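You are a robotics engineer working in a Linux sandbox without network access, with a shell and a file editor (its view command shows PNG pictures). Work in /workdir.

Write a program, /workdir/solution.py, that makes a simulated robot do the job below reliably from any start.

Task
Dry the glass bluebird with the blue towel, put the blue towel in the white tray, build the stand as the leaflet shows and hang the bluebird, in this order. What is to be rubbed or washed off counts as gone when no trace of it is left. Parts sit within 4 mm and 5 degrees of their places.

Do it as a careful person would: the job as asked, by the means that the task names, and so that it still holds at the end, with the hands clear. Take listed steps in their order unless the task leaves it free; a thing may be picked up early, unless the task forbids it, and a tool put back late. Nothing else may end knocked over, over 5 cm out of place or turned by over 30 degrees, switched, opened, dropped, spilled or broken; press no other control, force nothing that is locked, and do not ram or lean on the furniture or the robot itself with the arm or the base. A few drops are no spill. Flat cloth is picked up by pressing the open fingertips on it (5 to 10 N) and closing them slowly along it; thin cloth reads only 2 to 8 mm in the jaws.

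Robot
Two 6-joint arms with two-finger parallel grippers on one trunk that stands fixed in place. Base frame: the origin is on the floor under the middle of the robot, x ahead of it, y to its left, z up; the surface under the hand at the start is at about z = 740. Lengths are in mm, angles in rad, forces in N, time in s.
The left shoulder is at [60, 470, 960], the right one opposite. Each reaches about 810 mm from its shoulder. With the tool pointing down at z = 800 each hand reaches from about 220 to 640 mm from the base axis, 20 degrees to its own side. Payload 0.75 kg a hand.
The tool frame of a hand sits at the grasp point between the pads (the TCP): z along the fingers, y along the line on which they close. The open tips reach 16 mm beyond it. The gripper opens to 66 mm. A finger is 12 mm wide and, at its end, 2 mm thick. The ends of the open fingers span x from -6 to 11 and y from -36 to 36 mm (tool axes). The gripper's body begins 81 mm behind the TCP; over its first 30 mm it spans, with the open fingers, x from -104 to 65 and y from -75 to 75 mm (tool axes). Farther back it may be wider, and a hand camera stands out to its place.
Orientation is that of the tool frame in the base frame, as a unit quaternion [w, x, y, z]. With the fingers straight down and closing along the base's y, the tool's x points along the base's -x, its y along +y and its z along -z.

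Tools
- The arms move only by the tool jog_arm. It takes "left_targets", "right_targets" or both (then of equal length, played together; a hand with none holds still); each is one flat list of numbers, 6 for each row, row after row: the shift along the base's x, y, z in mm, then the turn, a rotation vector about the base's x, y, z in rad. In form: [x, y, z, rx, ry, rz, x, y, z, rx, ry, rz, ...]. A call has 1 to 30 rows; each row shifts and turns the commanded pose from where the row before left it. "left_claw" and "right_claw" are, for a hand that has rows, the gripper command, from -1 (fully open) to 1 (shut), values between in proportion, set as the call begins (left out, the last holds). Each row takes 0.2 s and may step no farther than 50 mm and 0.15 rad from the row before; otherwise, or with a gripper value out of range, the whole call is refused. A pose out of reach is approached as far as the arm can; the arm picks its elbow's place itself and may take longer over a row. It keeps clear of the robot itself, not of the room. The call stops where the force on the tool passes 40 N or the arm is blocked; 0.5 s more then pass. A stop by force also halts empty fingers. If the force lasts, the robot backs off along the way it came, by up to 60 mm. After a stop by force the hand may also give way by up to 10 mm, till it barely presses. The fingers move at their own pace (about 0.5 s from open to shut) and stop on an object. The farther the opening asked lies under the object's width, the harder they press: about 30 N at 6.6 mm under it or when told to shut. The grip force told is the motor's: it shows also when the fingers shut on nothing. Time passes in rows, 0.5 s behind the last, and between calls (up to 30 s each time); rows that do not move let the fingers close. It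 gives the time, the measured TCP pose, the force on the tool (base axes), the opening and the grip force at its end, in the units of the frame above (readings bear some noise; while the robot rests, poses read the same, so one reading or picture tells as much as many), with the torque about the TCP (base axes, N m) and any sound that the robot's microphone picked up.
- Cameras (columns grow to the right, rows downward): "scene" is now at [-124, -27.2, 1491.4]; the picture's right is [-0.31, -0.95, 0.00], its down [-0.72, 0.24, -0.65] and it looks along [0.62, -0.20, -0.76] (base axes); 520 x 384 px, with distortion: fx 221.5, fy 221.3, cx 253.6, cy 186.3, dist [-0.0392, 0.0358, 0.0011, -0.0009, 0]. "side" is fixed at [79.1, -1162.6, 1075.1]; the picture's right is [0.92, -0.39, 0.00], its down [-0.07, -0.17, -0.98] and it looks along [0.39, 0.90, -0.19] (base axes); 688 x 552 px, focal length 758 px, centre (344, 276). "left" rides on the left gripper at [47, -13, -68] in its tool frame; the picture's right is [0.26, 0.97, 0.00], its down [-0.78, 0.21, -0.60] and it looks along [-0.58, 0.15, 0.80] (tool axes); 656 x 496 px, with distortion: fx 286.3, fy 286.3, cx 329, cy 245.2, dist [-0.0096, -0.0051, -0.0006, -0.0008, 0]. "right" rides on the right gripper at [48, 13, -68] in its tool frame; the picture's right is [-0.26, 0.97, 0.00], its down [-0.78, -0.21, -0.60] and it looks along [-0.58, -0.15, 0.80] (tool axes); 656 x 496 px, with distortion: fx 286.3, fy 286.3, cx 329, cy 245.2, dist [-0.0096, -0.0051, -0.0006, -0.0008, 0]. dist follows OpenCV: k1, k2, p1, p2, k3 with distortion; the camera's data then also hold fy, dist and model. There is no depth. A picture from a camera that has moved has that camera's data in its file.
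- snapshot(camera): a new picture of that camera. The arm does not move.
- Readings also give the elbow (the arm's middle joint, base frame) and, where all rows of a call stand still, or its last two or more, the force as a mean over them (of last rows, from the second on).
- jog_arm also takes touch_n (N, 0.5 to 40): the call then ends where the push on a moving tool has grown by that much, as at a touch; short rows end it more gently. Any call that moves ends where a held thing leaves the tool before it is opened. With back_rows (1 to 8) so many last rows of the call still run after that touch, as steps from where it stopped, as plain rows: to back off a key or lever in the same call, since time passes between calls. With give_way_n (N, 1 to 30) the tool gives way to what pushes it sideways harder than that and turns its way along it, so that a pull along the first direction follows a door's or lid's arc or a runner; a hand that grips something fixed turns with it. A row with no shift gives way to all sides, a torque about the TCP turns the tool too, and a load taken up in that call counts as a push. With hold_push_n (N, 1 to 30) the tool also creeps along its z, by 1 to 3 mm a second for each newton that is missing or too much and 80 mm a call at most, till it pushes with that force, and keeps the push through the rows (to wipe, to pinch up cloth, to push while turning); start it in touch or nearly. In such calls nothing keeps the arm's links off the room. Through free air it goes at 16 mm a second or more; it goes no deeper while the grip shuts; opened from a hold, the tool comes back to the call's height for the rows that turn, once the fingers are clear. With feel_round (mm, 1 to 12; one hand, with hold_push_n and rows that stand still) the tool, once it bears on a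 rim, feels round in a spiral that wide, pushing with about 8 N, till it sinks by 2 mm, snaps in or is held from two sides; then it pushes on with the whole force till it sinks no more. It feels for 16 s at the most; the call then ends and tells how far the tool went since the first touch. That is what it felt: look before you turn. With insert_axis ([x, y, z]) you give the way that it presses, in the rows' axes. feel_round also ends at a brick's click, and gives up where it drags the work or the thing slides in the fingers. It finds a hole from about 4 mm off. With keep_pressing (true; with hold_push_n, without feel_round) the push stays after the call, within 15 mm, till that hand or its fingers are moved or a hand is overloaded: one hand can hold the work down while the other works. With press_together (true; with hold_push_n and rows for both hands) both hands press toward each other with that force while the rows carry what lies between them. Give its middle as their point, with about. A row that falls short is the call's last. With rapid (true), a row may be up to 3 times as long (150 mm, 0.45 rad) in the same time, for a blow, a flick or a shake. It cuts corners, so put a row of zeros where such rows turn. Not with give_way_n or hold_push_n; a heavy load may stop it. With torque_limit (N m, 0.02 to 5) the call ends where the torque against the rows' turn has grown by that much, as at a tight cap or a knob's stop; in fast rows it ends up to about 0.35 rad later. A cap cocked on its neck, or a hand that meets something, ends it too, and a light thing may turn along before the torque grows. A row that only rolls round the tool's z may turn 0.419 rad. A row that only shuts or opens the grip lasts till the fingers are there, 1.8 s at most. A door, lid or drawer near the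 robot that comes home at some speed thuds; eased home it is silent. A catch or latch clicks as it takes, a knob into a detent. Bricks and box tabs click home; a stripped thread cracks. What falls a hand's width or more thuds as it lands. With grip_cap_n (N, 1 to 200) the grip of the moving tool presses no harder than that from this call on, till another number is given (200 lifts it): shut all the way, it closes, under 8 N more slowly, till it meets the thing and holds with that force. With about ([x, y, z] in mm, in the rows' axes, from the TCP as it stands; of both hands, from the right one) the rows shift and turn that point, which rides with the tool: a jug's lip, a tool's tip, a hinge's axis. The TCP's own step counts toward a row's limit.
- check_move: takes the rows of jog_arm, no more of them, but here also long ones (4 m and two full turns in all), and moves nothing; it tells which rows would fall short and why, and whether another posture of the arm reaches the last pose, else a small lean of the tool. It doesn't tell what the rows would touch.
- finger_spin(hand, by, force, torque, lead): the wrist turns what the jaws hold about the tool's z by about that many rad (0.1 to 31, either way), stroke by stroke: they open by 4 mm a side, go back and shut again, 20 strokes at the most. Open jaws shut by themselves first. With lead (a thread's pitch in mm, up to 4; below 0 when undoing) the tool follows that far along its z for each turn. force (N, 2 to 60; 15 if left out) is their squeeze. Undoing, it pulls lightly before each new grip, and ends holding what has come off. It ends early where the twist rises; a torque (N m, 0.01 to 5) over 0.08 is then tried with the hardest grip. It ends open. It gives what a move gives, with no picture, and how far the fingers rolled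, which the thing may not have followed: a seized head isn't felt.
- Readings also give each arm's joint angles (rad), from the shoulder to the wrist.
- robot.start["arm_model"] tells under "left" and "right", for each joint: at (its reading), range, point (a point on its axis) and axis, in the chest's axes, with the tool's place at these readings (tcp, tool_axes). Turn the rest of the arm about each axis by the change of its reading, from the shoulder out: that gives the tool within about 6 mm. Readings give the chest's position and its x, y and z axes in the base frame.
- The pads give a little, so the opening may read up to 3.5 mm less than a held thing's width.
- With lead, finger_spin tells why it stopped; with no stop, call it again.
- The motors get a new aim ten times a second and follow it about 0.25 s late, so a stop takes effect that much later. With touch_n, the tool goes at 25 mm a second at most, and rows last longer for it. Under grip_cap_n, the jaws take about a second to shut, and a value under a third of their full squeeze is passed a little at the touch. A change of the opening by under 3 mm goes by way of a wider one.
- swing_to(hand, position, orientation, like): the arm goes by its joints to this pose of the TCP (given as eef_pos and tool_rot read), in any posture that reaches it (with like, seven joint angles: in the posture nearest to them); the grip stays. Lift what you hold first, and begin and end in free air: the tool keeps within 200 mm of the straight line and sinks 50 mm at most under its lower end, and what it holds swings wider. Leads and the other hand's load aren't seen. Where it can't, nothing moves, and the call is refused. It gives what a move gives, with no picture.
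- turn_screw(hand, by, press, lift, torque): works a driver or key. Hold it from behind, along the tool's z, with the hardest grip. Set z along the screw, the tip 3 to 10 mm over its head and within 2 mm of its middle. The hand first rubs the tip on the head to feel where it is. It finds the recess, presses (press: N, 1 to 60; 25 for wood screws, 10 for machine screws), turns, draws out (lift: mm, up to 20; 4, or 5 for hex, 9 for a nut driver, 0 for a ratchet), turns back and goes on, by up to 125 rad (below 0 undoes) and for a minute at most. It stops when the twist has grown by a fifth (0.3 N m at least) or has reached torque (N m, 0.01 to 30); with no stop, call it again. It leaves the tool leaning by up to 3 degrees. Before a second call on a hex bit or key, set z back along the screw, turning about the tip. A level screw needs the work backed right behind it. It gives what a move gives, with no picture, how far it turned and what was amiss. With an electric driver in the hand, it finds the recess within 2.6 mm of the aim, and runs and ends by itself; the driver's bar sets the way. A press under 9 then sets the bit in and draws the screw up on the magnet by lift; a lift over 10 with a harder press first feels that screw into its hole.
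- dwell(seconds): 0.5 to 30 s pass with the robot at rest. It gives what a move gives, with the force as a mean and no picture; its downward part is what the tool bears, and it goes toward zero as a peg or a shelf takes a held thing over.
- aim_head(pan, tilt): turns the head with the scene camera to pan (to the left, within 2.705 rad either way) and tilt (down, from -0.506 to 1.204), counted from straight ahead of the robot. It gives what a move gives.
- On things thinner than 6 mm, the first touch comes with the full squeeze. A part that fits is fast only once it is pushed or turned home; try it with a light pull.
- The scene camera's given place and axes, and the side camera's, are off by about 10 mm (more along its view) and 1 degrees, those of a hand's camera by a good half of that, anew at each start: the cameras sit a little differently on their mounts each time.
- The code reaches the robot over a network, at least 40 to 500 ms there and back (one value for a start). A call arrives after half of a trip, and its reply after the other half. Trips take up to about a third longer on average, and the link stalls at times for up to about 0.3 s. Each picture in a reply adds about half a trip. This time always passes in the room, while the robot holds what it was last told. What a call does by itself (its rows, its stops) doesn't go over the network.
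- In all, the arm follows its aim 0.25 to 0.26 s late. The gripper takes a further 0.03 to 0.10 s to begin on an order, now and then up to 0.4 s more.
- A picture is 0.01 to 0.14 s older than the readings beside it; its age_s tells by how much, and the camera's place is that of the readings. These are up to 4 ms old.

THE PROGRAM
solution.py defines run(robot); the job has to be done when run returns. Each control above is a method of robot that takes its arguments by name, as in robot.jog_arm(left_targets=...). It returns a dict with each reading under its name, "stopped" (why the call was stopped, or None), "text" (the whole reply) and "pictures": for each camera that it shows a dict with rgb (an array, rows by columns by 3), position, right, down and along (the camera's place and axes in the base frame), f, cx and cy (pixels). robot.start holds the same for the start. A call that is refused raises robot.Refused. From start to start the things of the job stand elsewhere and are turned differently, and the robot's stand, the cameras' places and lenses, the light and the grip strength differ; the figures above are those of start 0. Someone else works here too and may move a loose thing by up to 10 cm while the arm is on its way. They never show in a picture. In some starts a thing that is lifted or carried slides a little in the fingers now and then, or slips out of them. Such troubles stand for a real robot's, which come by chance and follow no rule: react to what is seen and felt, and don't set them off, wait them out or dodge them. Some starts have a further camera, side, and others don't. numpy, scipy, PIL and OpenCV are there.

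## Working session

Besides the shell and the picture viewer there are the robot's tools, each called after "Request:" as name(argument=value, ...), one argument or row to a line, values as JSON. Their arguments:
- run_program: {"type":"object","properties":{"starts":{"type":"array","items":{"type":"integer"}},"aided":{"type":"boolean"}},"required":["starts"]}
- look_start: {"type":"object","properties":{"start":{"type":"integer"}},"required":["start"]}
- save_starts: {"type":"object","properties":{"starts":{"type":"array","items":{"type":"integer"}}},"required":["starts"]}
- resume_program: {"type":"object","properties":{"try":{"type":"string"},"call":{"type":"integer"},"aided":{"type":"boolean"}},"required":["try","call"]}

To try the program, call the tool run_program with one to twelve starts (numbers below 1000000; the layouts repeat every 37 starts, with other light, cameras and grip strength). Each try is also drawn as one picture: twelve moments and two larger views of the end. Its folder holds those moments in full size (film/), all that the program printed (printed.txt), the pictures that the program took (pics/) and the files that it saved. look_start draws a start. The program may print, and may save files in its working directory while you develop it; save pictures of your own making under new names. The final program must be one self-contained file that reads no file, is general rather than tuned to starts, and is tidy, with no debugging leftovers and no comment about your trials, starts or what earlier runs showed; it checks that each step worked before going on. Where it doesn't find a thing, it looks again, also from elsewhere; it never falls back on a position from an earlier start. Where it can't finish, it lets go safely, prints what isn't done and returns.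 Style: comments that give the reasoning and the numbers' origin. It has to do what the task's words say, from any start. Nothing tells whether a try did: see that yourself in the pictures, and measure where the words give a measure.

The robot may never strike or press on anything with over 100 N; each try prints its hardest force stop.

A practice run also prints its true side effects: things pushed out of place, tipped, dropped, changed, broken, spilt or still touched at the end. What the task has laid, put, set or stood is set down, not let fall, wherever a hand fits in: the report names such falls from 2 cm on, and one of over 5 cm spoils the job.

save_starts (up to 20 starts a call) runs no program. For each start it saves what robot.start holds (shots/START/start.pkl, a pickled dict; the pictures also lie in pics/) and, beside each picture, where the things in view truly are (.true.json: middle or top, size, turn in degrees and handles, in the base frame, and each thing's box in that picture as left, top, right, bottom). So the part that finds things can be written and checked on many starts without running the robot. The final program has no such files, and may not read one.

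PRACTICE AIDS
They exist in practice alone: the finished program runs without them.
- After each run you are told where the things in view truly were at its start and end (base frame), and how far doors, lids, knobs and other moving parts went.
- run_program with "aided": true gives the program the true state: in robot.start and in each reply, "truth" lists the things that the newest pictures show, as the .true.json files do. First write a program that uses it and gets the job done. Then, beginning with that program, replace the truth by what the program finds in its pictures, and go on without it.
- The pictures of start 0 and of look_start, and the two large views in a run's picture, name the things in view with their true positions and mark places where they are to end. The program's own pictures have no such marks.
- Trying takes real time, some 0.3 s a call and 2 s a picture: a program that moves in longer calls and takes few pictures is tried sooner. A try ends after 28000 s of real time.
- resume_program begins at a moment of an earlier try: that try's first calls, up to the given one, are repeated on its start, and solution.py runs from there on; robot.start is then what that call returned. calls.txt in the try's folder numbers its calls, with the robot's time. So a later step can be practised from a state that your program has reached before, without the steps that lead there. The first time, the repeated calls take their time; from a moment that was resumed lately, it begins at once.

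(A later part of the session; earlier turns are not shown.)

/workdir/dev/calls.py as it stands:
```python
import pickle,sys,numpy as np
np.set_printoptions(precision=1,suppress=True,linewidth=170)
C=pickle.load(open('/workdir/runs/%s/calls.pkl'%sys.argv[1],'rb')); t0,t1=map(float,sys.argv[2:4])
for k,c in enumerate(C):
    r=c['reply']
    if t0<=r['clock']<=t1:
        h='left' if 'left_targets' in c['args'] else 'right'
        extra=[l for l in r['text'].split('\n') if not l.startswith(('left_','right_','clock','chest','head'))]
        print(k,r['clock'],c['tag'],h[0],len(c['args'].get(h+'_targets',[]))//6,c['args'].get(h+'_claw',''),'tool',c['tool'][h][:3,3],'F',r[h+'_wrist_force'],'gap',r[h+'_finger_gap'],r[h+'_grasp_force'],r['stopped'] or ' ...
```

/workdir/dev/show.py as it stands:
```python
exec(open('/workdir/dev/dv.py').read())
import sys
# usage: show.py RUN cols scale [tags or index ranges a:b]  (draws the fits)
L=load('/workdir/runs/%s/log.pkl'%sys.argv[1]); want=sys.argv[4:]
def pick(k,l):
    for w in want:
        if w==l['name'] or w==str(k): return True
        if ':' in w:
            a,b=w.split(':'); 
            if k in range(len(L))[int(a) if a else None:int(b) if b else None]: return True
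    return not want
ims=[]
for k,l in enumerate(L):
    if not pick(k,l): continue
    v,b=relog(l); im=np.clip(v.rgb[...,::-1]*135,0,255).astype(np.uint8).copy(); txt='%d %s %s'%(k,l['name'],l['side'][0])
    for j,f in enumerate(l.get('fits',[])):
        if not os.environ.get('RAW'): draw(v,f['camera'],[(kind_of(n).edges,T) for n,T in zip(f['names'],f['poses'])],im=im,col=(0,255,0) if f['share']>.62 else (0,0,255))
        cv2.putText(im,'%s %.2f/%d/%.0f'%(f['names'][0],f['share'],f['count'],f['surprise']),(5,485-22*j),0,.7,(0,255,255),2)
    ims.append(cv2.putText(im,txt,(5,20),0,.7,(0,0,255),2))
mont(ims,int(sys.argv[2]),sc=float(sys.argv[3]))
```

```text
Trouble: no hand can get a fitting hold of the bird
Not done: hang the bluebird.
clock 1137.0 looks 130

start 43: the program ran to its end; ended at 920 s after 392 calls; force stops 0; side effects: none; picture: runs/018_start43/film.png
truly, at the start (base frame, mm): blue towel middle [383.0, 50.0, 748.0], its own corners [[316.0, 131.0, 746.0], [316.0, -32.0, 750.0], [455.0, -21.0, 748.0], [455.0, 121.0, 755.0]], 83% lying open; glass bluebird middle [491.0, 220.0, 787.0], turned -90.0 degrees; dish top [378.0, -231.0, 744.0], turned -85.0 degrees; slate stand base middle [562.0, 15.0, 757.0], turned 51.0 degrees; brass upright middle [595.0, -180.0, 847.0], turned -90.0 degrees; brass upright middle [595.0, -230.0, 847.0], turned -90.0 degrees; oak cross bar middle [701.0, -303.0, 748.0], turned 39.0 degrees; brass hook middle [519.0, -162.0, 746.0], turned -89.0 degrees; mailer left outer wall middle [440.0, -764.0, 741.0], turned to -0.0 degrees (shut 90.0, open 0.0); mailer left wall top middle [440.0, -723.0, 741.0], turned to 0.0 degrees (shut 90.0, open 0.0); mailer left front ear middle [344.0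, -779.0, 741.0], turned to -0.0 degrees (shut 90.0, open 0.0); mailer left inner wall middle [440.0, -683.0, 741.0], turned to 0.0 degrees (shut 90.0, open 0.0); mailer left back ear middle [535.0, -779.0, 741.0], turned to 0.0 degrees (shut 90.0, open 0.0); mailer middle [440.0, -900.0, 741.0], turned -90.0 degrees; mailer front wall middle [343.0, -900.0, 741.0], turned to -0.0 degrees (shut 90.0, open 0.0); mailer back wall middle [536.0, -900.0, 741.0], turned to -0.0 degrees (shut 90.0, open 0.0)
truly, at the end (base frame, mm): blue towel middle [384.0, -238.0, 761.0], its own corners [[346.0, -291.0, 752.0], [428.0, -281.0, 785.0], [448.0, -197.0, 785.0], [318.0, -213.0, 795.0]], 37% lying open; glass bluebird middle [411.0, 15.0, 867.0], turned 156.0 degrees; dish top [378.0, -231.0, 744.0], turned -85.0 degrees; slate stand base middle [395.0, -13.0, 757.0], turned 156.0 degrees; brass upright middle [327.0, 19.0, 847.0], turned -55.0 degrees; brass upright middle [464.0, -43.0, 847.0], turned -69.0 degrees; oak cross bar middle [396.0, -12.0, 938.0], turned -25.0 degrees; brass hook middle [404.0, 5.0, 943.0], turned 155.0 degrees; heart case middle [375.0, -555.0, 748.0], turned -90.0 degrees; wax pot middle [470.0, -555.0, 748.0], turned -90.0 degrees; mailer left inner wall middle [440.0, -683.0, 741.0], turned to 0.0 degrees (shut 90.0, open 0.0); mailer left wall top middle [440.0, -723.0, 741.0], turned to 0.0 degrees (shut 90.0, open 0.0); mailer left front ear middle [344.0, -779.0, 741.0], turned to -0.0 degrees (shut 90.0, open 0.0); mailer left outer wall middle [440.0, -764.0, 741.0], turned to -0.0 degrees (shut 90.0, open 0.0); buffer middle [560.0, -555.0, 748.0], turned -90.0 degrees
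truly, parts that move: mailer left outer wall turns from 90 (shut) to 0 (open) degrees: -0 at the start, -0 to -0 on the way, -0 at the end; mailer left wall top turns from 90 (shut) to 0 (open) degrees: 0 at the start, 0 to 0 on the way, 0 at the end; mailer left front ear turns from 90 (shut) to 0 (open) degrees: -0 at the start, -0 to -0 on the way, -0 at the end; mailer left inner wall turns from 90 (shut) to 0 (open) degrees: 0 at the start, 0 to 0 on the way, 0 at the end; mailer left back ear turns from 90 (shut) to 0 (open) degrees: 0 at the start, 0 to 0 on the way, 0 at the end; mailer front wall turns from 90 (shut) to 0 (open) degrees: -0 at the start, -0 to -0 on the way, -0 at the end; mailer back wall turns from 90 (shut) to 0 (open) degrees: -0 at the start, -0 to -0 on the way, -0 at the end
Trouble: the towel hangs over the tray's rim
clock 920.0 looks 107

start 64: the program ran to its end; ended at 687 s after 327 calls; force stops 0; side effects: none; picture: runs/018_start64/film.png
truly, at the start (base frame, mm): blue towel middle [383.0, 50.0, 748.0], its own corners [[316.0, 131.0, 746.0], [316.0, -32.0, 750.0], [455.0, -21.0, 748.0], [455.0, 121.0, 755.0]], 83% lying open; glass bluebird middle [491.0, 220.0, 787.0], turned -90.0 degrees; dish top [380.0, -246.0, 744.0], turned -86.0 degrees; slate stand base middle [571.0, 39.0, 757.0], turned -68.0 degrees; brass upright middle [595.0, -180.0, 847.0], turned -90.0 degrees; brass upright middle [595.0, -230.0, 847.0], turned -90.0 degrees; oak cross bar middle [731.0, -371.0, 748.0], turned -95.0 degrees; brass hook middle [503.0, -320.0, 746.0], turned -36.0 degrees; mailer left front ear middle [344.0, -779.0, 741.0], turned to -0.0 degrees (shut 90.0, open 0.0); mailer left wall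 top middle [440.0, -723.0, 741.0], turned to 0.0 degrees (shut 90.0, open 0.0); mailer left inner wall middle [440.0, -683.0, 741.0], turned to 0.0 degrees (shut 90.0, open 0.0); mailer left outer wall middle [440.0, -764.0, 741.0], turned to -0.0 degrees (shut 90.0, open 0.0); heart case middle [375.0, -555.0, 748.0], turned -90.0 degrees; mailer front wall middle [343.0, -900.0, 741.0], turned to -0.0 degrees (shut 90.0, open 0.0); wax pot middle [470.0, -555.0, 748.0], turned -90.0 degrees; mailer left back ear middle [535.0, -779.0, 741.0], turned to 0.0 degrees (shut 90.0, open 0.0)
truly, at the end (base frame, mm): blue towel middle [378.0, -252.0, 754.0], its own corners [[444.0, -319.0, 759.0], [443.0, -190.0, 763.0], [318.0, -181.0, 758.0], [308.0, -310.0, 763.0]], 64% lying open; glass bluebird middle [613.0, 222.0, 742.0], turned -143.0 degrees; dish top [380.0, -246.0, 744.0], turned -86.0 degrees; slate stand base middle [432.0, -17.0, 757.0], turned -94.0 degrees; brass upright middle [426.0, -92.0, 847.0], turned -64.0 degrees; brass upright middle [437.0, 57.0, 847.0], turned -125.0 degrees; oak cross bar middle [432.0, -17.0, 938.0], turned -94.0 degrees; brass hook middle [414.0, -16.0, 944.0], turned -94.0 degrees; heart case middle [375.0, -555.0, 748.0], turned -90.0 degrees; wax pot middle [470.0, -555.0, 748.0], turned -90.0 degrees; mailer left inner wall middle [440.0, -683.0, 741.0], turned to 0.0 degrees (shut 90.0, open 0.0); mailer left wall top middle [440.0, -723.0, 741.0], turned to 0.0 degrees (shut 90.0, open 0.0); mailer left front ear middle [344.0, -779.0, 741.0], turned to -0.0 degrees (shut 90.0, open 0.0); mailer left outer wall middle [440.0, -764.0, 741.0], turned to -0.0 degrees (shut 90.0, open 0.0); buffer middle [560.0, -555.0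, 748.0], turned -90.0 degrees; white tray middle [380.0, -246.0, 752.0], turned -86.0 degrees
truly, parts that move: mailer left front ear turns from 90 (shut) to 0 (open) degrees: -0 at the start, -0 to -0 on the way, -0 at the end; mailer left wall top turns from 90 (shut) to 0 (open) degrees: 0 at the start, 0 to 0 on the way, 0 at the end; mailer left inner wall turns from 90 (shut) to 0 (open) degrees: 0 at the start, 0 to 0 on the way, 0 at the end; mailer left outer wall turns from 90 (shut) to 0 (open) degrees: -0 at the start, -0 to -0 on the way, -0 at the end; mailer front wall turns from 90 (shut) to 0 (open) degrees: -0 at the start, -0 to -0 on the way, -0 at the end; mailer left back ear turns from 90 (shut) to 0 (open) degrees: 0 at the start, 0 to 0 on the way, 0 at the end; mailer left lid wing turns from 90 (shut) to 0 (open) degrees: 0 at the start, 0 to 0 on the way, 0 at the end
Trouble: the base is not where it was
Trouble: the bird slipped out of the left hand
Trouble: no hand can get a fitting hold of the bird
Trouble: no hand can get a fitting hold of the bird
Trouble: no hand can get a fitting hold of the bird
Trouble: no hand can get a fitting hold of the bird
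Trouble: no hand can get a fitting hold of the bird
Trouble: no hand can get a fitting hold of the bird
Trouble: no hand can get a fitting hold of the bird
Not done: hang the bluebird.
clock 686.8 looks 93

start 73: the program ran to its end; ended at 787 s after 338 calls; force stops 0; side effects: none; picture: runs/018_start73/film.png
truly, at the start (base frame, mm): blue towel middle [383.0, -100.0, 748.0], its own corners [[316.0, -19.0, 746.0], [316.0, -182.0, 750.0], [455.0, -171.0, 748.0], [455.0, -29.0, 755.0]], 83% lying open; glass bluebird middle [491.0, 70.0, 787.0], turned -90.0 degrees; dish top [393.0, -360.0, 744.0], turned -82.0 degrees; slate stand base middle [583.0, -119.0, 757.0], turned 94.0 degrees; brass upright middle [595.0, -330.0, 847.0], turned -90.0 degrees; brass upright middle [595.0, -380.0, 847.0], turned -90.0 degrees; oak cross bar middle [657.0, -503.0, 748.0], turned -72.0 degrees; brass hook middle [550.0, -320.0, 746.0], turned 136.0 degrees; heart case middle [375.0, -705.0, 748.0], turned -90.0 degrees; mailer left front ear middle [344.0, -929.0, 741.0], turned to -0.0 degrees (shut 90.0, open 0.0); mailer left inner wall middle [440.0, -833.0, 741.0], turned to 0.0 degrees (shut 90.0, open 0.0); wax pot middle [470.0, -705.0, 748.0], turned -90.0 degrees; mailer left wall top middle [440.0, -873.0, 741.0], turned to 0.0 degrees (shut 90.0, open 0.0); mailer left outer wall middle [440.0, -914.0, 741.0], turned to -0.0 degrees (shut 90.0, open 0.0); buffer middle [560.0, -705.0, 748.0], turned -90.0 degrees; mailer front wall middle [343.0, -1050.0, 741.0], turned to -0.0 degrees (shut 90.0, open 0.0)
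truly, at the end (base frame, mm): blue towel middle [395.0, -359.0, 759.0], its own corners [[427.0, -418.0, 775.0], [448.0, -292.0, 779.0], [314.0, -329.0, 769.0], [347.0, -418.0, 753.0]], 48% lying open; glass bluebird middle [444.0, -130.0, 867.0], turned 175.0 degrees; dish top [393.0, -360.0, 744.0], turned -82.0 degrees; slate stand base middle [439.0, -164.0, 757.0], turned 178.0 degrees; brass upright middle [364.0, -160.0, 847.0], turned -167.0 degrees; brass upright middle [514.0, -165.0, 847.0], turned -138.0 degrees; oak cross bar middle [440.0, -161.0, 938.0], turned -2.0 degrees; brass hook middle [440.0, -143.0, 943.0], turned 178.0 degrees; heart case middle [375.0, -705.0, 748.0], turned -90.0 degrees; wax pot middle [470.0, -705.0, 748.0], turned -90.0 degrees; white tray middle [393.0, -360.0, 752.0], turned -82.0 degrees; buffer middle [560.0, -705.0, 748.0], turned -90.0 degrees; mailer left inner wall middle [440.0, -833.0, 741.0], turned to 0.0 degrees (shut 90.0, open 0.0)
truly, parts that move: mailer left front ear turns from 90 (shut) to 0 (open) degrees: -0 at the start, -0 to -0 on the way, -0 at the end; mailer left inner wall turns from 90 (shut) to 0 (open) degrees: 0 at the start, 0 to 0 on the way, 0 at the end; mailer left wall top turns from 90 (shut) to 0 (open) degrees: 0 at the start, 0 to 0 on the way, 0 at the end; mailer left outer wall turns from 90 (shut) to 0 (open) degrees: -0 at the start, -0 to -0 on the way, -0 at the end; mailer front wall turns from 90 (shut) to 0 (open) degrees: -0 at the start, -0 to -0 on the way, -0 at the end; mailer left lid wing turns from 90 (shut) to 0 (open) degrees: 0 at the start, 0 to 0 on the way, 0 at the end
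clock 786.9 looks 100

start 53: the program ran to its end; ended at 724 s after 321 calls; force stops 0; side effects: none; picture: runs/018_start53/film.png
truly, at the start (base frame, mm): blue towel middle [383.0, 50.0, 748.0], its own corners [[316.0, 131.0, 746.0], [316.0, -32.0, 750.0], [455.0, -21.0, 748.0], [455.0, 121.0, 755.0]], 83% lying open; glass bluebird middle [491.0, 220.0, 787.0], turned -90.0 degrees; dish top [382.0, -206.0, 744.0], turned -84.0 degrees; slate stand base middle [548.0, 9.0, 757.0], turned 90.0 degrees; brass upright middle [595.0, -180.0, 847.0], turned -90.0 degrees; brass upright middle [595.0, -230.0, 847.0], turned -90.0 degrees; oak cross bar middle [372.0, -63.0, 748.0], turned 5.0 degrees; brass hook middle [552.0, -186.0, 746.0], turned 91.0 degrees; white tray middle [382.0, -206.0, 752.0], turned -84.0 degrees
truly, at the end (base frame, mm): blue towel middle [384.0, -208.0, 754.0], its own corners [[465.0, -260.0, 753.0], [425.0, -140.0, 766.0], [326.0, -136.0, 751.0], [333.0, -282.0, 750.0]], 58% lying open; glass bluebird middle [419.0, 87.0, 867.0], turned 158.0 degrees; dish top [382.0, -206.0, 744.0], turned -84.0 degrees; slate stand base middle [406.0, 55.0, 757.0], turned 159.0 degrees; brass upright middle [336.0, 84.0, 847.0], turned -125.0 degrees; brass upright middle [476.0, 29.0, 847.0], turned -123.0 degrees; oak cross bar middle [406.0, 58.0, 938.0], turned -21.0 degrees; brass hook middle [412.0, 75.0, 943.0], turned 159.0 degrees; heart case middle [375.0, -555.0, 748.0], turned -90.0 degrees; wax pot middle [470.0, -555.0, 748.0], turned -90.0 degrees; mailer left inner wall middle [440.0, -683.0, 741.0], turned to 0.0 degrees (shut 90.0, open 0.0); mailer left wall top middle [440.0, -723.0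, 741.0], turned to 0.0 degrees (shut 90.0, open 0.0); mailer left front ear middle [344.0, -779.0, 741.0], turned to -0.0 degrees (shut 90.0, open 0.0); mailer left outer wall middle [440.0, -764.0, 741.0], turned to -0.0 degrees (shut 90.0, open 0.0); buffer middle [560.0, -555.0, 748.0], turned -90.0 degrees
truly, parts that move: mailer left inner wall turns from 90 (shut) to 0 (open) degrees: 0 at the start, 0 to 0 on the way, 0 at the end; mailer left wall top turns from 90 (shut) to 0 (open) degrees: 0 at the start, 0 to 0 on the way, 0 at the end; mailer left front ear turns from 90 (shut) to 0 (open) degrees: -0 at the start, -0 to -0 on the way, -0 at the end; mailer left outer wall turns from 90 (shut) to 0 (open) degrees: -0 at the start, -0 to -0 on the way, -0 at the end; mailer left back ear turns from 90 (shut) to 0 (open) degrees: 0 at the start, 0 to 0 on the way, 0 at the end; light switch rocker turns from -7 (shut) to 7 (open) degrees: 7 at the start, 7 to 7 on the way, 7 at the end
clock 723.8 looks 94

start 62: the program ran to its end; ended at 739 s after 354 calls; force stops 0; side effects: none; picture: runs/018_start62/film.png
truly, at the start (base frame, mm): blue towel middle [383.0, 0.0, 748.0], its own corners [[316.0, 81.0, 746.0], [316.0, -82.0, 750.0], [455.0, -71.0, 748.0], [455.0, 71.0, 755.0]], 83% lying open; glass bluebird middle [491.0, 170.0, 787.0], turned -90.0 degrees; dish top [383.0, -312.0, 744.0], turned -99.0 degrees; slate stand base middle [554.0, -45.0, 757.0], turned 80.0 degrees; brass upright middle [595.0, -230.0, 847.0], turned -90.0 degrees; brass upright middle [595.0, -280.0, 847.0], turned -90.0 degrees; oak cross bar middle [544.0, -288.0, 748.0], turned 90.0 degrees; brass hook middle [396.0, -107.0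, 746.0], turned 165.0 degrees; heart case middle [375.0, -605.0, 748.0], turned -90.0 degrees; mailer left front ear middle [344.0, -829.0, 741.0], turned to -0.0 degrees (shut 90.0, open 0.0); mailer left inner wall middle [440.0, -733.0, 741.0], turned to 0.0 degrees (shut 90.0, open 0.0); mailer left wall top middle [440.0, -773.0, 741.0], turned to 0.0 degrees (shut 90.0, open 0.0); mailer left outer wall middle [440.0, -814.0, 741.0], turned to -0.0 degrees (shut 90.0, open 0.0); wax pot middle [470.0, -605.0, 748.0], turned -90.0 degrees; mailer front wall middle [343.0, -950.0, 741.0], turned to -0.0 degrees (shut 90.0, open 0.0); mailer left back ear middle [535.0, -829.0, 741.0], turned to 0.0 degrees (shut 90.0, open 0.0)
truly, at the end (base frame, mm): blue towel middle [380.0, -326.0, 756.0], its own corners [[413.0, -409.0, 760.0], [459.0, -271.0, 759.0], [339.0, -247.0, 755.0], [303.0, -368.0, 769.0]], 60% lying open; glass bluebird middle [439.0, 19.0, 867.0], turned 157.0 degrees; dish top [383.0, -312.0, 744.0], turned -99.0 degrees; slate stand base middle [424.0, -11.0, 757.0], turned 158.0 degrees; brass upright middle [355.0, 18.0, 847.0], turned -125.0 degrees; brass upright middle [494.0, -39.0, 847.0], turned -141.0 degrees; oak cross bar middle [425.0, -9.0, 938.0], turned -22.0 degrees; brass hook middle [432.0, 8.0, 943.0], turned 158.0 degrees; heart case middle [375.0, -605.0, 748.0], turned -90.0 degrees; wax pot middle [470.0, -605.0, 748.0], turned -90.0 degrees; mailer left inner wall middle [440.0, -733.0, 741.0], turned to 0.0 degrees (shut 90.0, open 0.0); buffer middle [560.0, -605.0, 748.0], turned -90.0 degrees; white tray middle [383.0, -312.0, 752.0], turned -99.0 degrees; mailer left wall top middle [440.0, -773.0, 741.0], turned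 to 0.0 degrees (shut 90.0, open 0.0); mailer left front ear middle [344.0, -829.0, 741.0], turned to -0.0 degrees (shut 90.0, open 0.0); mailer left outer wall middle [440.0, -814.0, 741.0], turned to -0.0 degrees (shut 90.0, open 0.0)
truly, parts that move: mailer left front ear turns from 90 (shut) to 0 (open) degrees: -0 at the start, -0 to -0 on the way, -0 at the end; mailer left inner wall turns from 90 (shut) to 0 (open) degrees: 0 at the start, 0 to 0 on the way, 0 at the end; mailer left wall top turns from 90 (shut) to 0 (open) degrees: 0 at the start, 0 to 0 on the way, 0 at the end; mailer left outer wall turns from 90 (shut) to 0 (open) degrees: -0 at the start, -0 to -0 on the way, -0 at the end; mailer front wall turns from 90 (shut) to 0 (open) degrees: -0 at the start, -0 to -0 on the way, -0 at the end; mailer left back ear turns from 90 (shut) to 0 (open) degrees: 0 at the start, 0 to 0 on the way, 0 at the end
clock 739.4 looks 101

start 46: the program ran to its end; ended at 769 s after 333 calls; force stops 0; side effects: none; picture: runs/018_start46/film.png
truly, at the start (base frame, mm): blue towel middle [333.0, 100.0, 748.0], its own corners [[266.0, 181.0, 746.0], [266.0, 18.0, 750.0], [405.0, 29.0, 748.0], [405.0, 171.0, 755.0]], 83% lying open; glass bluebird middle [441.0, 270.0, 787.0], turned -90.0 degrees; dish top [345.0, -121.0, 744.0], turned -87.0 degrees; slate stand base middle [528.0, 39.0, 757.0], turned -104.0 degrees; brass upright middle [545.0, -130.0, 847.0], turned -90.0 degrees; brass upright middle [545.0, -180.0, 847.0], turned -90.0 degrees; oak cross bar middle [651.0, -335.0, 748.0], turned 175.0 degrees; brass hook middle [566.0, -301.0, 746.0], turned -26.0 degrees; mailer left wall top middle [390.0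, -673.0, 741.0], turned to 0.0 degrees (shut 90.0, open 0.0); mailer left outer wall middle [390.0, -714.0, 741.0], turned to -0.0 degrees (shut 90.0, open 0.0); mailer left inner wall middle [390.0, -633.0, 741.0], turned to 0.0 degrees (shut 90.0, open 0.0); mailer left front ear middle [294.0, -729.0, 741.0], turned to -0.0 degrees (shut 90.0, open 0.0); mailer left back ear middle [485.0, -729.0, 741.0], turned to 0.0 degrees (shut 90.0, open 0.0); heart case middle [325.0, -505.0, 748.0], turned -90.0 degrees; wax pot middle [420.0, -505.0, 748.0], turned -90.0 degrees; mailer middle [390.0, -850.0, 741.0], turned -90.0 degrees
truly, at the end (base frame, mm): blue towel middle [343.0, -126.0, 761.0], its own corners [[410.0, -87.0, 772.0], [291.0, -62.0, 770.0], [289.0, -179.0, 770.0], [351.0, -181.0, 805.0]], 38% lying open; glass bluebird middle [495.0, 51.0, 867.0], turned -106.0 degrees; dish top [345.0, -121.0, 744.0], turned -87.0 degrees; slate stand base middle [527.0, 40.0, 757.0], turned -105.0 degrees; brass upright middle [506.0, -32.0, 847.0], turned -15.0 degrees; brass upright middle [545.0, 113.0, 847.0], turned -17.0 degrees; oak cross bar middle [525.0, 40.0, 938.0], turned -105.0 degrees; brass hook middle [507.0, 45.0, 943.0], turned -105.0 degrees; heart case middle [325.0, -505.0, 748.0], turned -90.0 degrees; mailer left inner wall middle [390.0, -633.0, 741.0], turned to 0.0 degrees (shut 90.0, open 0.0); wax pot middle [420.0, -505.0, 748.0], turned -90.0 degrees; mailer left wall top middle [390.0, -673.0, 741.0], turned to 0.0 degrees (shut 90.0, open 0.0); mailer left front ear middle [294.0, -729.0, 741.0], turned to -0.0 degrees (shut 90.0, open 0.0); mailer left outer wall middle [390.0, -714.0, 741.0], turned to -0.0 degrees (shut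 90.0, open 0.0); buffer middle [510.0, -505.0, 748.0], turned -90.0 degrees; mailer left back ear middle [485.0, -729.0, 741.0], turned to 0.0 degrees (shut 90.0, open 0.0)
truly, parts that move: mailer left wall top turns from 90 (shut) to 0 (open) degrees: 0 at the start, 0 to 0 on the way, 0 at the end; mailer left outer wall turns from 90 (shut) to 0 (open) degrees: -0 at the start, -0 to -0 on the way, -0 at the end; mailer left inner wall turns from 90 (shut) to 0 (open) degrees: 0 at the start, 0 to 0 on the way, 0 at the end; mailer left front ear turns from 90 (shut) to 0 (open) degrees: -0 at the start, -0 to -0 on the way, -0 at the end; mailer left back ear turns from 90 (shut) to 0 (open) degrees: 0 at the start, 0 to 0 on the way, 0 at the end; mailer left lid wing turns from 90 (shut) to 0 (open) degrees: 0 at the start, 0 to 0 on the way, 0 at the end; light switch rocker turns from -7 (shut) to 7 (open) degrees: 7 at the start, 7 to 7 on the way, 7 at the end
clock 769.1 looks 92

start 48: the program ran to its end; ended at 594 s after 254 calls; force stops 0; side effects: none; picture: runs/018_start48/film.png
truly, at the start (base frame, mm): blue towel middle [333.0, 100.0, 748.0], its own corners [[266.0, 181.0, 746.0], [266.0, 18.0, 750.0], [405.0, 30.0, 748.0], [405.0, 171.0, 755.0]], 83% lying open; glass bluebird middle [441.0, 270.0, 787.0], turned -90.0 degrees; dish top [363.0, -166.0, 744.0], turned 87.0 degrees; slate stand base middle [479.0, 89.0, 757.0], turned -99.0 degrees; brass upright middle [545.0, -130.0, 847.0], turned -90.0 degrees; brass upright middle [545.0, -180.0, 847.0], turned -90.0 degrees; oak cross bar middle [498.0, -154.0, 748.0], turned 90.0 degrees; brass hook middle [482.0, -316.0, 746.0], turned -14.0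 degrees; mailer left wall top middle [390.0, -673.0, 741.0], turned to 0.0 degrees (shut 90.0, open 0.0); mailer left inner wall middle [390.0, -633.0, 741.0], turned to 0.0 degrees (shut 90.0, open 0.0); mailer left outer wall middle [390.0, -714.0, 741.0], turned to -0.0 degrees (shut 90.0, open 0.0); mailer left front ear middle [295.0, -728.0, 741.0], turned to -0.0 degrees (shut 90.0, open 0.0); mailer left back ear middle [485.0, -728.0, 741.0], turned to 0.0 degrees (shut 90.0, open 0.0); heart case middle [325.0, -505.0, 748.0], turned -90.0 degrees; wax pot middle [420.0, -505.0, 748.0], turned -90.0 degrees; mailer middle [390.0, -850.0, 741.0], turned -90.0 degrees
truly, at the end (base frame, mm): blue towel middle [355.0, -178.0, 757.0], its own corners [[422.0, -161.0, 758.0], [315.0, -110.0, 786.0], [309.0, -243.0, 757.0], [403.0, -238.0, 752.0]], 44% lying open; glass bluebird middle [441.0, 270.0, 787.0], turned -90.0 degrees; dish top [363.0, -166.0, 744.0], turned 87.0 degrees; slate stand base middle [403.0, 28.0, 757.0], turned -177.0 degrees; brass upright middle [328.0, 24.0, 847.0], turned 18.0 degrees; brass upright middle [478.0, 32.0, 847.0], turned -148.0 degrees; oak cross bar middle [508.0, -209.0, 748.0], turned 90.0 degrees; brass hook middle [482.0, -316.0, 746.0], turned -14.0 degrees; heart case middle [325.0, -505.0, 748.0], turned -90.0 degrees; wax pot middle [420.0, -505.0, 748.0], turned -90.0 degrees; mailer left inner wall middle [390.0, -633.0, 741.0], turned to 0.0 degrees (shut 90.0, open 0.0); mailer left wall top middle [390.0, -673.0, 741.0], turned to 0.0 degrees (shut 90.0, open 0.0); mailer left front ear middle [295.0, -728.0, 741.0], turned to -0.0 degrees (shut 90.0, open 0.0); mailer left outer wall middle [390.0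, -714.0, 741.0], turned to -0.0 degrees (shut 90.0, open 0.0); buffer middle [510.0, -505.0, 748.0], turned -90.0 degrees; mailer left back ear middle [485.0, -728.0, 741.0], turned to 0.0 degrees (shut 90.0, open 0.0)
truly, parts that move: mailer left wall top turns from 90 (shut) to 0 (open) degrees: 0 at the start, 0 to 0 on the way, 0 at the end; mailer left inner wall turns from 90 (shut) to 0 (open) degrees: 0 at the start, 0 to 0 on the way, 0 at the end; mailer left outer wall turns from 90 (shut) to 0 (open) degrees: -0 at the start, -0 to -0 on the way, -0 at the end; mailer left front ear turns from 90 (shut) to 0 (open) degrees: -0 at the start, -0 to -0 on the way, -0 at the end; mailer left back ear turns from 90 (shut) to 0 (open) degrees: 0 at the start, 0 to 0 on the way, 0 at the end; mailer left lid wing turns from 90 (shut) to 0 (open) degrees: 0 at the start, 0 to 0 on the way, 0 at the end
Trouble: the bar is not where it was
Trouble: no hand can get a fitting hold of the bar
Trouble: no hand can get a fitting hold of the bar
Trouble: no hand can get a fitting hold of the bar
Trouble: no hand can get a fitting hold of the bar
Trouble: no hand can get a fitting hold of the bar
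Trouble: no hand can get a fitting hold of the bar
Trouble: no hand can get a fitting hold of the bar
Not done: fit the bar; fit the hook; hang the bluebird.
clock 594.2 looks 68

start 50: the program ran to its end; ended at 712 s after 322 calls; force stops 0; side effects: none; picture: runs/018_start50/film.png
truly, at the start (base frame, mm): blue towel middle [383.0, 50.0, 748.0], its own corners [[316.0, 131.0, 746.0], [316.0, -32.0, 750.0], [455.0, -21.0, 748.0], [455.0, 121.0, 755.0]], 83% lying open; glass bluebird middle [491.0, 220.0, 787.0], turned -90.0 degrees; dish top [378.0, -190.0, 744.0], turned -95.0 degrees; slate stand base middle [554.0, 22.0, 757.0], turned -104.0 degrees; brass upright middle [595.0, -180.0, 847.0], turned -90.0 degrees; brass upright middle [595.0, -230.0, 847.0], turned -90.0 degrees; oak cross bar middle [532.0, -224.0, 748.0], turned -102.0 degrees; brass hook middle [521.0, -371.0, 746.0], turned 27.0 degrees; white tray middle [378.0, -190.0, 752.0], turned -95.0 degrees
truly, at the end (base frame, mm): blue towel middle [379.0, -174.0, 757.0], its own corners [[327.0, -228.0, 776.0], [409.0, -242.0, 779.0], [434.0, -115.0, 749.0], [349.0, -114.0, 790.0]], 42% lying open; glass bluebird middle [397.0, 68.0, 867.0], turned -163.0 degrees; dish top [378.0, -190.0, 744.0], turned -95.0 degrees; slate stand base middle [411.0, 37.0, 757.0], turned -149.0 degrees; brass upright middle [346.0, -1.0, 847.0], turned -43.0 degrees; brass upright middle [475.0, 77.0, 847.0], turned -73.0 degrees; oak cross bar middle [410.0, 39.0, 938.0], turned -149.0 degrees; brass hook middle [401.0, 55.0, 943.0], turned -149.0 degrees; heart case middle [375.0, -555.0, 748.0], turned -90.0 degrees; wax pot middle [470.0, -555.0, 748.0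], turned -90.0 degrees; mailer left inner wall middle [440.0, -683.0, 741.0], turned to 0.0 degrees (shut 90.0, open 0.0); mailer left wall top middle [440.0, -723.0, 741.0], turned to 0.0 degrees (shut 90.0, open 0.0); mailer left front ear middle [344.0, -779.0, 741.0], turned to -0.0 degrees (shut 90.0, open 0.0); mailer left outer wall middle [440.0, -764.0, 741.0], turned to -0.0 degrees (shut 90.0, open 0.0); buffer middle [560.0, -555.0, 748.0], turned -90.0 degrees
truly, parts that move: mailer left inner wall turns from 90 (shut) to 0 (open) degrees: 0 at the start, 0 to 0 on the way, 0 at the end; mailer left wall top turns from 90 (shut) to 0 (open) degrees: 0 at the start, 0 to 0 on the way, 0 at the end; mailer left front ear turns from 90 (shut) to 0 (open) degrees: -0 at the start, -0 to -0 on the way, -0 at the end; mailer left outer wall turns from 90 (shut) to 0 (open) degrees: -0 at the start, -0 to -0 on the way, -0 at the end; mailer left back ear turns from 90 (shut) to 0 (open) degrees: 0 at the start, 0 to 0 on the way, 0 at the end
clock 712.1 looks 88

start 52: the program ran to its end; ended at 848 s after 414 calls; force stops 0; side effects: none; picture: runs/018_start52/film.png
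truly, at the start (base frame, mm): blue towel middle [383.0, -50.0, 748.0], its own corners [[316.0, 31.0, 746.0], [316.0, -132.0, 750.0], [455.0, -120.0, 748.0], [455.0, 21.0, 755.0]], 83% lying open; glass bluebird middle [491.0, 120.0, 787.0], turned -90.0 degrees; dish top [413.0, -354.0, 744.0], turned -92.0 degrees; slate stand base middle [536.0, -74.0, 757.0], turned 74.0 degrees; brass upright middle [595.0, -280.0, 847.0], turned -90.0 degrees; brass upright middle [595.0, -330.0, 847.0], turned -90.0 degrees; oak cross bar middle [545.0, -384.0, 748.0], turned 92.0 degrees; brass hook middle [649.0, -407.0, 746.0], turned 59.0 degrees; heart case middle [375.0, -655.0, 748.0], turned -90.0 degrees; mailer left front ear middle [345.0, -878.0, 741.0], turned to -0.0 degrees (shut 90.0, open 0.0); mailer left inner wall middle [440.0, -783.0, 741.0], turned to 0.0 degrees (shut 90.0, open 0.0); mailer left wall top middle [440.0, -823.0, 741.0], turned to 0.0 degrees (shut 90.0, open 0.0); mailer left outer wall middle [440.0, -864.0, 741.0], turned to -0.0 degrees (shut 90.0, open 0.0); wax pot middle [470.0, -655.0, 748.0], turned -90.0 degrees; mailer front wall middle [344.0, -1000.0, 741.0], turned to -0.0 degrees (shut 90.0, open 0.0); mailer left back ear middle [535.0, -878.0, 741.0], turned to 0.0 degrees (shut 90.0, open 0.0)
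truly, at the end (base frame, mm): blue towel middle [410.0, -341.0, 759.0], its own corners [[443.0, -396.0, 777.0], [464.0, -287.0, 773.0], [343.0, -311.0, 770.0], [381.0, -384.0, 768.0]], 34% lying open; glass bluebird middle [424.0, -66.0, 867.0], turned 151.0 degrees; dish top [413.0, -354.0, 744.0], turned -92.0 degrees; slate stand base middle [405.0, -95.0, 757.0], turned 154.0 degrees; brass upright middle [339.0, -61.0, 847.0], turned -147.0 degrees; brass upright middle [473.0, -128.0, 847.0], turned -71.0 degrees; oak cross bar middle [407.0, -93.0, 938.0], turned -27.0 degrees; brass hook middle [415.0, -77.0, 943.0], turned 153.0 degrees; heart case middle [375.0, -655.0, 748.0], turned -90.0 degrees; wax pot middle [470.0, -655.0, 748.0], turned -90.0 degrees; white tray middle [413.0, -354.0, 752.0], turned -92.0 degrees; mailer left inner wall middle [440.0, -783.0, 741.0], turned to 0.0 degrees (shut 90.0, open 0.0); buffer middle [560.0, -655.0, 748.0], turned -90.0 degrees; mailer left wall top middle [440.0, -823.0, 741.0], turned to 0.0 degrees (shut 90.0, open 0.0); mailer left front ear middle [345.0, -878.0, 741.0], turned to -0.0 degrees (shut 90.0, open 0.0)
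truly, parts that move: mailer left front ear turns from 90 (shut) to 0 (open) degrees: -0 at the start, -0 to -0 on the way, -0 at the end; mailer left inner wall turns from 90 (shut) to 0 (open) degrees: 0 at the start, 0 to 0 on the way, 0 at the end; mailer left wall top turns from 90 (shut) to 0 (open) degrees: 0 at the start, 0 to 0 on the way, 0 at the end; mailer left outer wall turns from 90 (shut) to 0 (open) degrees: -0 at the start, -0 to -0 on the way, -0 at the end; mailer front wall turns from 90 (shut) to 0 (open) degrees: -0 at the start, -0 to -0 on the way, -0 at the end; mailer left back ear turns from 90 (shut) to 0 (open) degrees: 0 at the start, 0 to 0 on the way, 0 at the end; mailer left lid wing turns from 90 (shut) to 0 (open) degrees: 0 at the start, 0 to 0 on the way, 0 at the end
Trouble: the towel hangs over the tray's rim
Trouble: the second upright sticks 12 mm above its seat
Trouble: the bar slipped out of the right hand
clock 848.3 looks 118
```

```bash
cd /workdir && for s in 134 64; do echo "== $s"; cat runs/018_start$s/trace.txt | cut -c1-170 | awk '/mount bird/{f=1} f' | head -42; done
```

```text
== 134
  889  98 mount bird
  889  98   locate bird
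  895  99     fit bird 0.99/248/0 d0.1/0.0
  895  99   choose bird <4.58,L,1> at [ 14.7 -18.2  14.2] way [ 0.  -0.5 -0.9] close [-1.  0.  0.] slant 0.00
  895  99   take L bird 1
  900 100     fit bird 0.99/227/2 d0.1/0.0
  903 101     fit bird 0.98/225/2 d0.0/0.0
  905 102     fit bird 0.97/221/1 d0.0/0.0
  914 102     line miss [-2.7  1.6 -3.3] F [ 8. -2. -7.] gap 41.4
  916 102     line miss [-4.2  1.2 -4.3] F [ 5. -1. -6.] gap 41.4
  916 102     check_hold L
  916 103       NOFIT bird 0.28/205/17 d1.5/3.0
  916 103   best_goal L G6:0.0 -> (303,137,873;-83) 0s
  934 103   REPLY clock: 933.7 left_eef_pos: [238.6, 84.6, 919.4] left_tool_rot: [0.339, -0.22, 0.911, -0.081] left_wrist_force: [-0.5, -2.3, -6.1] left_wrist_torque: [0.
  934 103   TROUBLE the bird slipped out of the left hand
  934 103 recover
  934 103 mount bird
  934 103   locate bird
  939 104     fit bird 0.77/199/0 d1.4/2.4
  939 104   locate bird
  945 105     NOFIT bird 0.45/246/13 d5.7/0.0
  945 105     NOFIT bird 0.49/246/0 d0.8/0.0
  945 105     NOFIT bird 0.48/246/12 d5.7/0.0
  951 106     NOFIT bird 0.34/489/14 d5.0/0.0
  951 106     fit bird 0.75/181/33 d3.4/1.4
  951 106   relay bird . -> <G88:7.4,.> 1s
  951 106   TROUBLE no hand can get a fitting hold of the bird
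  951 106 recover
  951 106 mount bird
  951 106   locate bird
  959 107     NOFIT bird 0.89/93/7 d1.2/0.0
  959 107     NOFIT bird 0.52/245/0 d1.2/0.2
  959 107     fit bird 0.89/93/7 d1.2/0.0
  959 107   relay bird . -> <G88:7.4,.> 1s
  959 107   TROUBLE no hand can get a fitting hold of the bird
  959 107 recover
  959 107 mount bird
  959 107   locate bird
  966 108     NOFIT bird 0.23/95/1 d0.4/0.0
  966 108     NOFIT bird 0.40/240/0 d1.5/0.6
  966 108     NOFIT bird 0.23/95/1 d0.4/0.0
  972 109     NOFIT bird 0.25/134/3 d0.3/0.0
== 64
  612  80 mount bird
  612  80   locate bird
  621  81     fit bird 0.99/248/0 d0.0/0.0
  621  81   choose bird <3.14,L,3> at [ 14.7 -20.5  15.6] way [ 0.  -0.3 -0.9] close [-1.  0.  0.] slant 0.00
  621  81   take L bird 3
  626  82     fit bird 0.99/232/2 d0.2/0.0
  629  83     fit bird 0.98/230/1 d0.0/0.0
  630  84     fit bird 0.97/229/0 d0.0/0.0
  635  84     line miss [-1.2  0.6 -5.6] F [ 5. -2. -8.] gap 44.6
  638  84     line miss [-1.3  0.4 -5.5] F [ 7. -4. -8.] gap 44.5
  638  84     check_hold L
  638  85       fit bird 0.96/215/3 d0.6/1.0
  638  85   best_goal L G6:0.0 -> (405,-17,873;-94) 0s
  645  85   REPLY clock: 644.7 left_eef_pos: [509.3, 162.2, 927.7] left_tool_rot: [0.305, -0.077, 0.937, 0.154] left_wrist_force: [-9.6, 11.7, -1.3] left_wrist_torque: [-
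  645  85   TROUBLE the bird slipped out of the left hand
  645  85 recover
  645  85 mount bird
  645  85   locate bird
  650  86     fit bird 0.96/239/0 d1.2/0.9
  650  86   locate bird
  655  87     NOFIT bird 0.99/225/1 d0.9/0.0
  655  87     NOFIT bird 0.99/225/0 d3.2/1.1
  655  87     fit bird 0.99/225/1 d0.9/0.0
  655  87   relay bird . -> <G22:7.2,.> 0s
  655  87   TROUBLE no hand can get a fitting hold of the bird
  655  87 recover
  655  87 mount bird
  655  87   locate bird
  659  88     fit bird 0.97/242/0 d0.2/0.0
  659  88   relay bird . -> <G23:7.2,.> 0s
  659  88   TROUBLE no hand can get a fitting hold of the bird
  659  88 recover
  659  88 mount bird
  659  88   locate bird
  663  89     fit bird 0.98/247/0 d0.0/0.0
  663  89   relay bird . -> <G23:7.2,.> 0s
  663  89   TROUBLE no hand can get a fitting hold of the bird
  663  89 recover
  663  89 mount bird
  663  89   locate bird
  667  90     fit bird 1.00/248/2 d0.4/0.0
  667  90   relay bird . -> <G25:7.2,.> 0s
```

```bash
cd /workdir && echo == 113; grep -v " fit \|NOFIT\|line miss" runs/018_start113/trace.txt | cut -c1-150 | sed -n '1,48p'; echo == 48; awk '/mount bar/{f=1} f' runs/018_start48/trace.txt | cut -c1-170 | head -24
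```

```text
== 113
    0   0 survey
   50  13   spot_towel . -> True 0s
   50  13   spot_hook .
   75  15 wipe 5.00
   75  15   locate towel
   82  16     spot_towel . -> True 0s
   82  16   choose towel <1.67,L,1> at [-3.5  0.  20. ] way [ 0.  0. -1.] close [-0. -1.  0.] slant 0.00
   82  16   take L towel 1
   82  16     pinch L (-4,0,20;-0)
  107  17   best_goal L G24:0.0 -> (486,168,793;0) 0s
  146  17   put_by L G2:0.0
  146  17     relay towel . -> <G30:5.7,.> 1s
  146  17     best_goal L G30:5.7 -> (327,-2,740;180) 0s
  146  17     set_down L (327,-2,740;180)
  155  17       let_go L (327,-2,740;180) .
  160  17   locate bird
  170  19   glints 1 1 0 0 0 1 0 3 2 1 0 1 0 1
  176  20   glints 3 0 16 7 2 2 0 3 2 2 3 1 1 2
  184  21   glints 1 1 3 1 0 1 1 5 4 0 0 0 1 3
  184  21 wet_panes -> 0 32s
  184  21 stow_towel
  184  21   locate tray
  189  22   locate towel
  200  23     spot_towel . -> True 0s
  200  23   choose towel <1.67,R,1> at [-3.5  0.  20. ] way [ 0.  0. -1.] close [-0. -1.  0.] slant 0.00
  200  23   take R towel 1
  200  23     pinch R (-4,0,20;-0)
  205  24       TROUBLE the towel is not where it was
  205  24 recover
  205  24 stow_towel
  205  24   locate tray
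  211  25   locate towel
  222  26     spot_towel . -> True 0s
  222  26   choose towel <1.62,R,1> at [-3.5  0.  20. ] way [ 0.  0. -1.] close [-0. -1.  0.] slant 0.00
  222  26   take R towel 1
  222  26     pinch R (-4,0,20;-0)
  253  27   best_goal R G2:0.0 -> (377,-288,748;175) 0s
  253  27   set_down R (377,-288,748;175)
  262  27     let_go R (377,-288,748;175) .
  267  27   locate tray
  272  28   locate towel
  277  29     spot_towel . -> True 0s
  277  29 place_base
  277  29   locate base
  283  30   relay bar . -> <G73:10.0,.> 0s
  283  30   relay hook . -> <G0:99.0,.> 1s
  283  30   plan_base . inf -> . 13s
  283  30   TROUBLE no place to build the stand was found
== 48
  526  59 mount bar
  526  59   locate bar
  538  60     fit bar 1.00/134/3 d0.2/0.0
  538  60   choose bar <6.18,R,1702> at [ 5.7 -3.4 13.8] way [-0.6  0.2 -0.8] close [-0.1 -1.  -0.2] slant 0.23
  538  60   take R bar 1702
  546  61     NOFIT bar 0.49/94/3 d15.8/0.4
  546  61     NOFIT bar 0.07/96/2 d0.1/0.0
  546  61     TROUBLE the bar is not where it was
  546  61 recover
  550  61 mount bar
  550  61   locate bar
  556  62     NOFIT bar 0.12/134/1 d0.2/0.0
  556  62     fit bar 0.99/134/0 d3.6/3.3
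  556  62   relay bar . -> <G47:6.6,.> 0s
  556  62   TROUBLE no hand can get a fitting hold of the bar
  556  62 recover
  556  62 mount bar
  556  62   locate bar
  561  63     fit bar 1.00/133/0 d0.1/0.0
  561  63   relay bar . -> <G47:6.6,.> 0s
  561  63   TROUBLE no hand can get a fitting hold of the bar
  561  63 recover
  561  63 mount bar
  561  63   locate bar
```

```bash
cd /workdir && python dev/show.py 018_start134 3 0.6 101 102 103 104 105 106 && cp dev/m.png dev/m1.png && python dev/show.py 018_start64 3 0.6 83 84 85 && cp dev/m.png dev/m2.png && python dev/show.py 018_start48 3 0.6 59 60 61 && python -c "
import cv2,numpy as np
cv2.imwrite('dev/m.png',np.vstack([cv2.imread(f'dev/{n}.png') for n in ('m1','m2','m')]))"; python dev/calls.py 018_start134 903 936 | cut -c1-330; python dev/calls.py 018_start64 630 646 | cut -c1-330
```

```text
256 905.2 take l 3  tool [469.6 310.1 800.3] F [16.3, -4.5, -4.1] gap 53.7 0.2  left joints allow a turn about the tool's z of: [3.316, -2.618]
257 907.4 take l 3  tool [467.8 310.6 800.1] F [6.9, -3.3, 0.7] gap 53.6 0.0  left joints allow a turn about the tool's z of: [3.316, -2.618]
258 908.9 take l 3  tool [469.2 309.8 800. ] F [-15.2, 3.6, 4.9] gap 53.5 0.7  left joints allow a turn about the tool's z of: [3.316, -2.618]
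259 910.4 take l 3  tool [469.6 309.8 800.3] F [13.3, -5.5, -1.9] gap 53.8 0.4  left joints allow a turn about the tool's z of: [3.316, -2.618]
260 912.3 take l 1 1.0 tool [470.6 311.1 801.7] F [7.7, -1.7, -0.3] gap 41.6 33.1  left joints allow a turn about the tool's z of: [3.316, -2.618]
261 914.2 take l 5  tool [467.9 312.7 808.4] F [7.9, -2.1, -7.1] gap 41.4 32.8  left joints allow a turn about the tool's z of: [3.316, -2.618]
262 916.5 take l 7  tool [466.4 312.3 842.4] F [5.0, -0.9, -6.2] gap 41.4 32.4  left joints allow a turn about the tool's z of: [3.316, -2.618]
263 928.0 mount l 30  tool [ 411.5  136.8 1040.2] F [6.5, -12.8, 0.2] gap 41.4 32.9  left joints allow a turn about the tool's z of: [4.712, -1.222]
264 933.7 mount l 30  tool [245.6  94.6 920.5] F [-0.5, -2.3, -6.1] gap 0.1 23.1 stopped in row 24 (left hand): the held thing left the tool; the commanded pose is now the measured one left joints allow a turn about the tool's z of: [5.411, -0.698] heard: thud stopped in row 24 (left hand): the held thing left the tool; the comm
265 935.2 locate l 1 -1.0 tool [245.4  93.  921.8] F [0.5, -4.9, -5.3] gap 66.3 0.1  left joints allow a turn about the tool's z of: [5.411, -0.698]
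211 630.5 take l 3  tool [471.  205.3 802. ] F [8.4, -4.2, 0.8] gap 53.9 0.0  left joints allow a turn about the tool's z of: [3.491, -2.443]
212 631.9 take l 2  tool [470.5 205.1 801.1] F [9.4, -4.4, 0.5] gap 53.9 0.1  left joints allow a turn about the tool's z of: [3.491, -2.443]
213 633.5 take l 1 1.0 tool [469.9 203.1 800.7] F [10.6, -7.1, 2.2] gap 44.8 26.3  left joints allow a turn about the tool's z of: [3.491, -2.443]
214 635.2 take l 5  tool [468.6 203.7 805.2] F [5.0, -2.4, -8.3] gap 44.6 26.3  left joints allow a turn about the tool's z of: [3.491, -2.443]
215 637.5 take l 8  tool [468.5 203.5 840.3] F [7.2, -3.5, -7.6] gap 44.5 26.7  left joints allow a turn about the tool's z of: [3.491, -2.443]
216 644.7 mount l 30  tool [509.3 169.1 925.6] F [-9.6, 11.7, -1.3] gap 0.2 21.1 stopped in row 21 (left hand): the held thing left the tool; the commanded pose is now the measured one left joints allow a turn about the tool's z of: [4.189, -1.745] stopped in row 21 (left hand): the held thing left the tool; the commanded pose i
217 646.0 locate l 1 -1.0 tool [509.2 170.  924.7] F [-3.2, 3.2, 1.7] gap 65.8 0.0  left joints allow a turn about the tool's z of: [4.189, -1.745]
```

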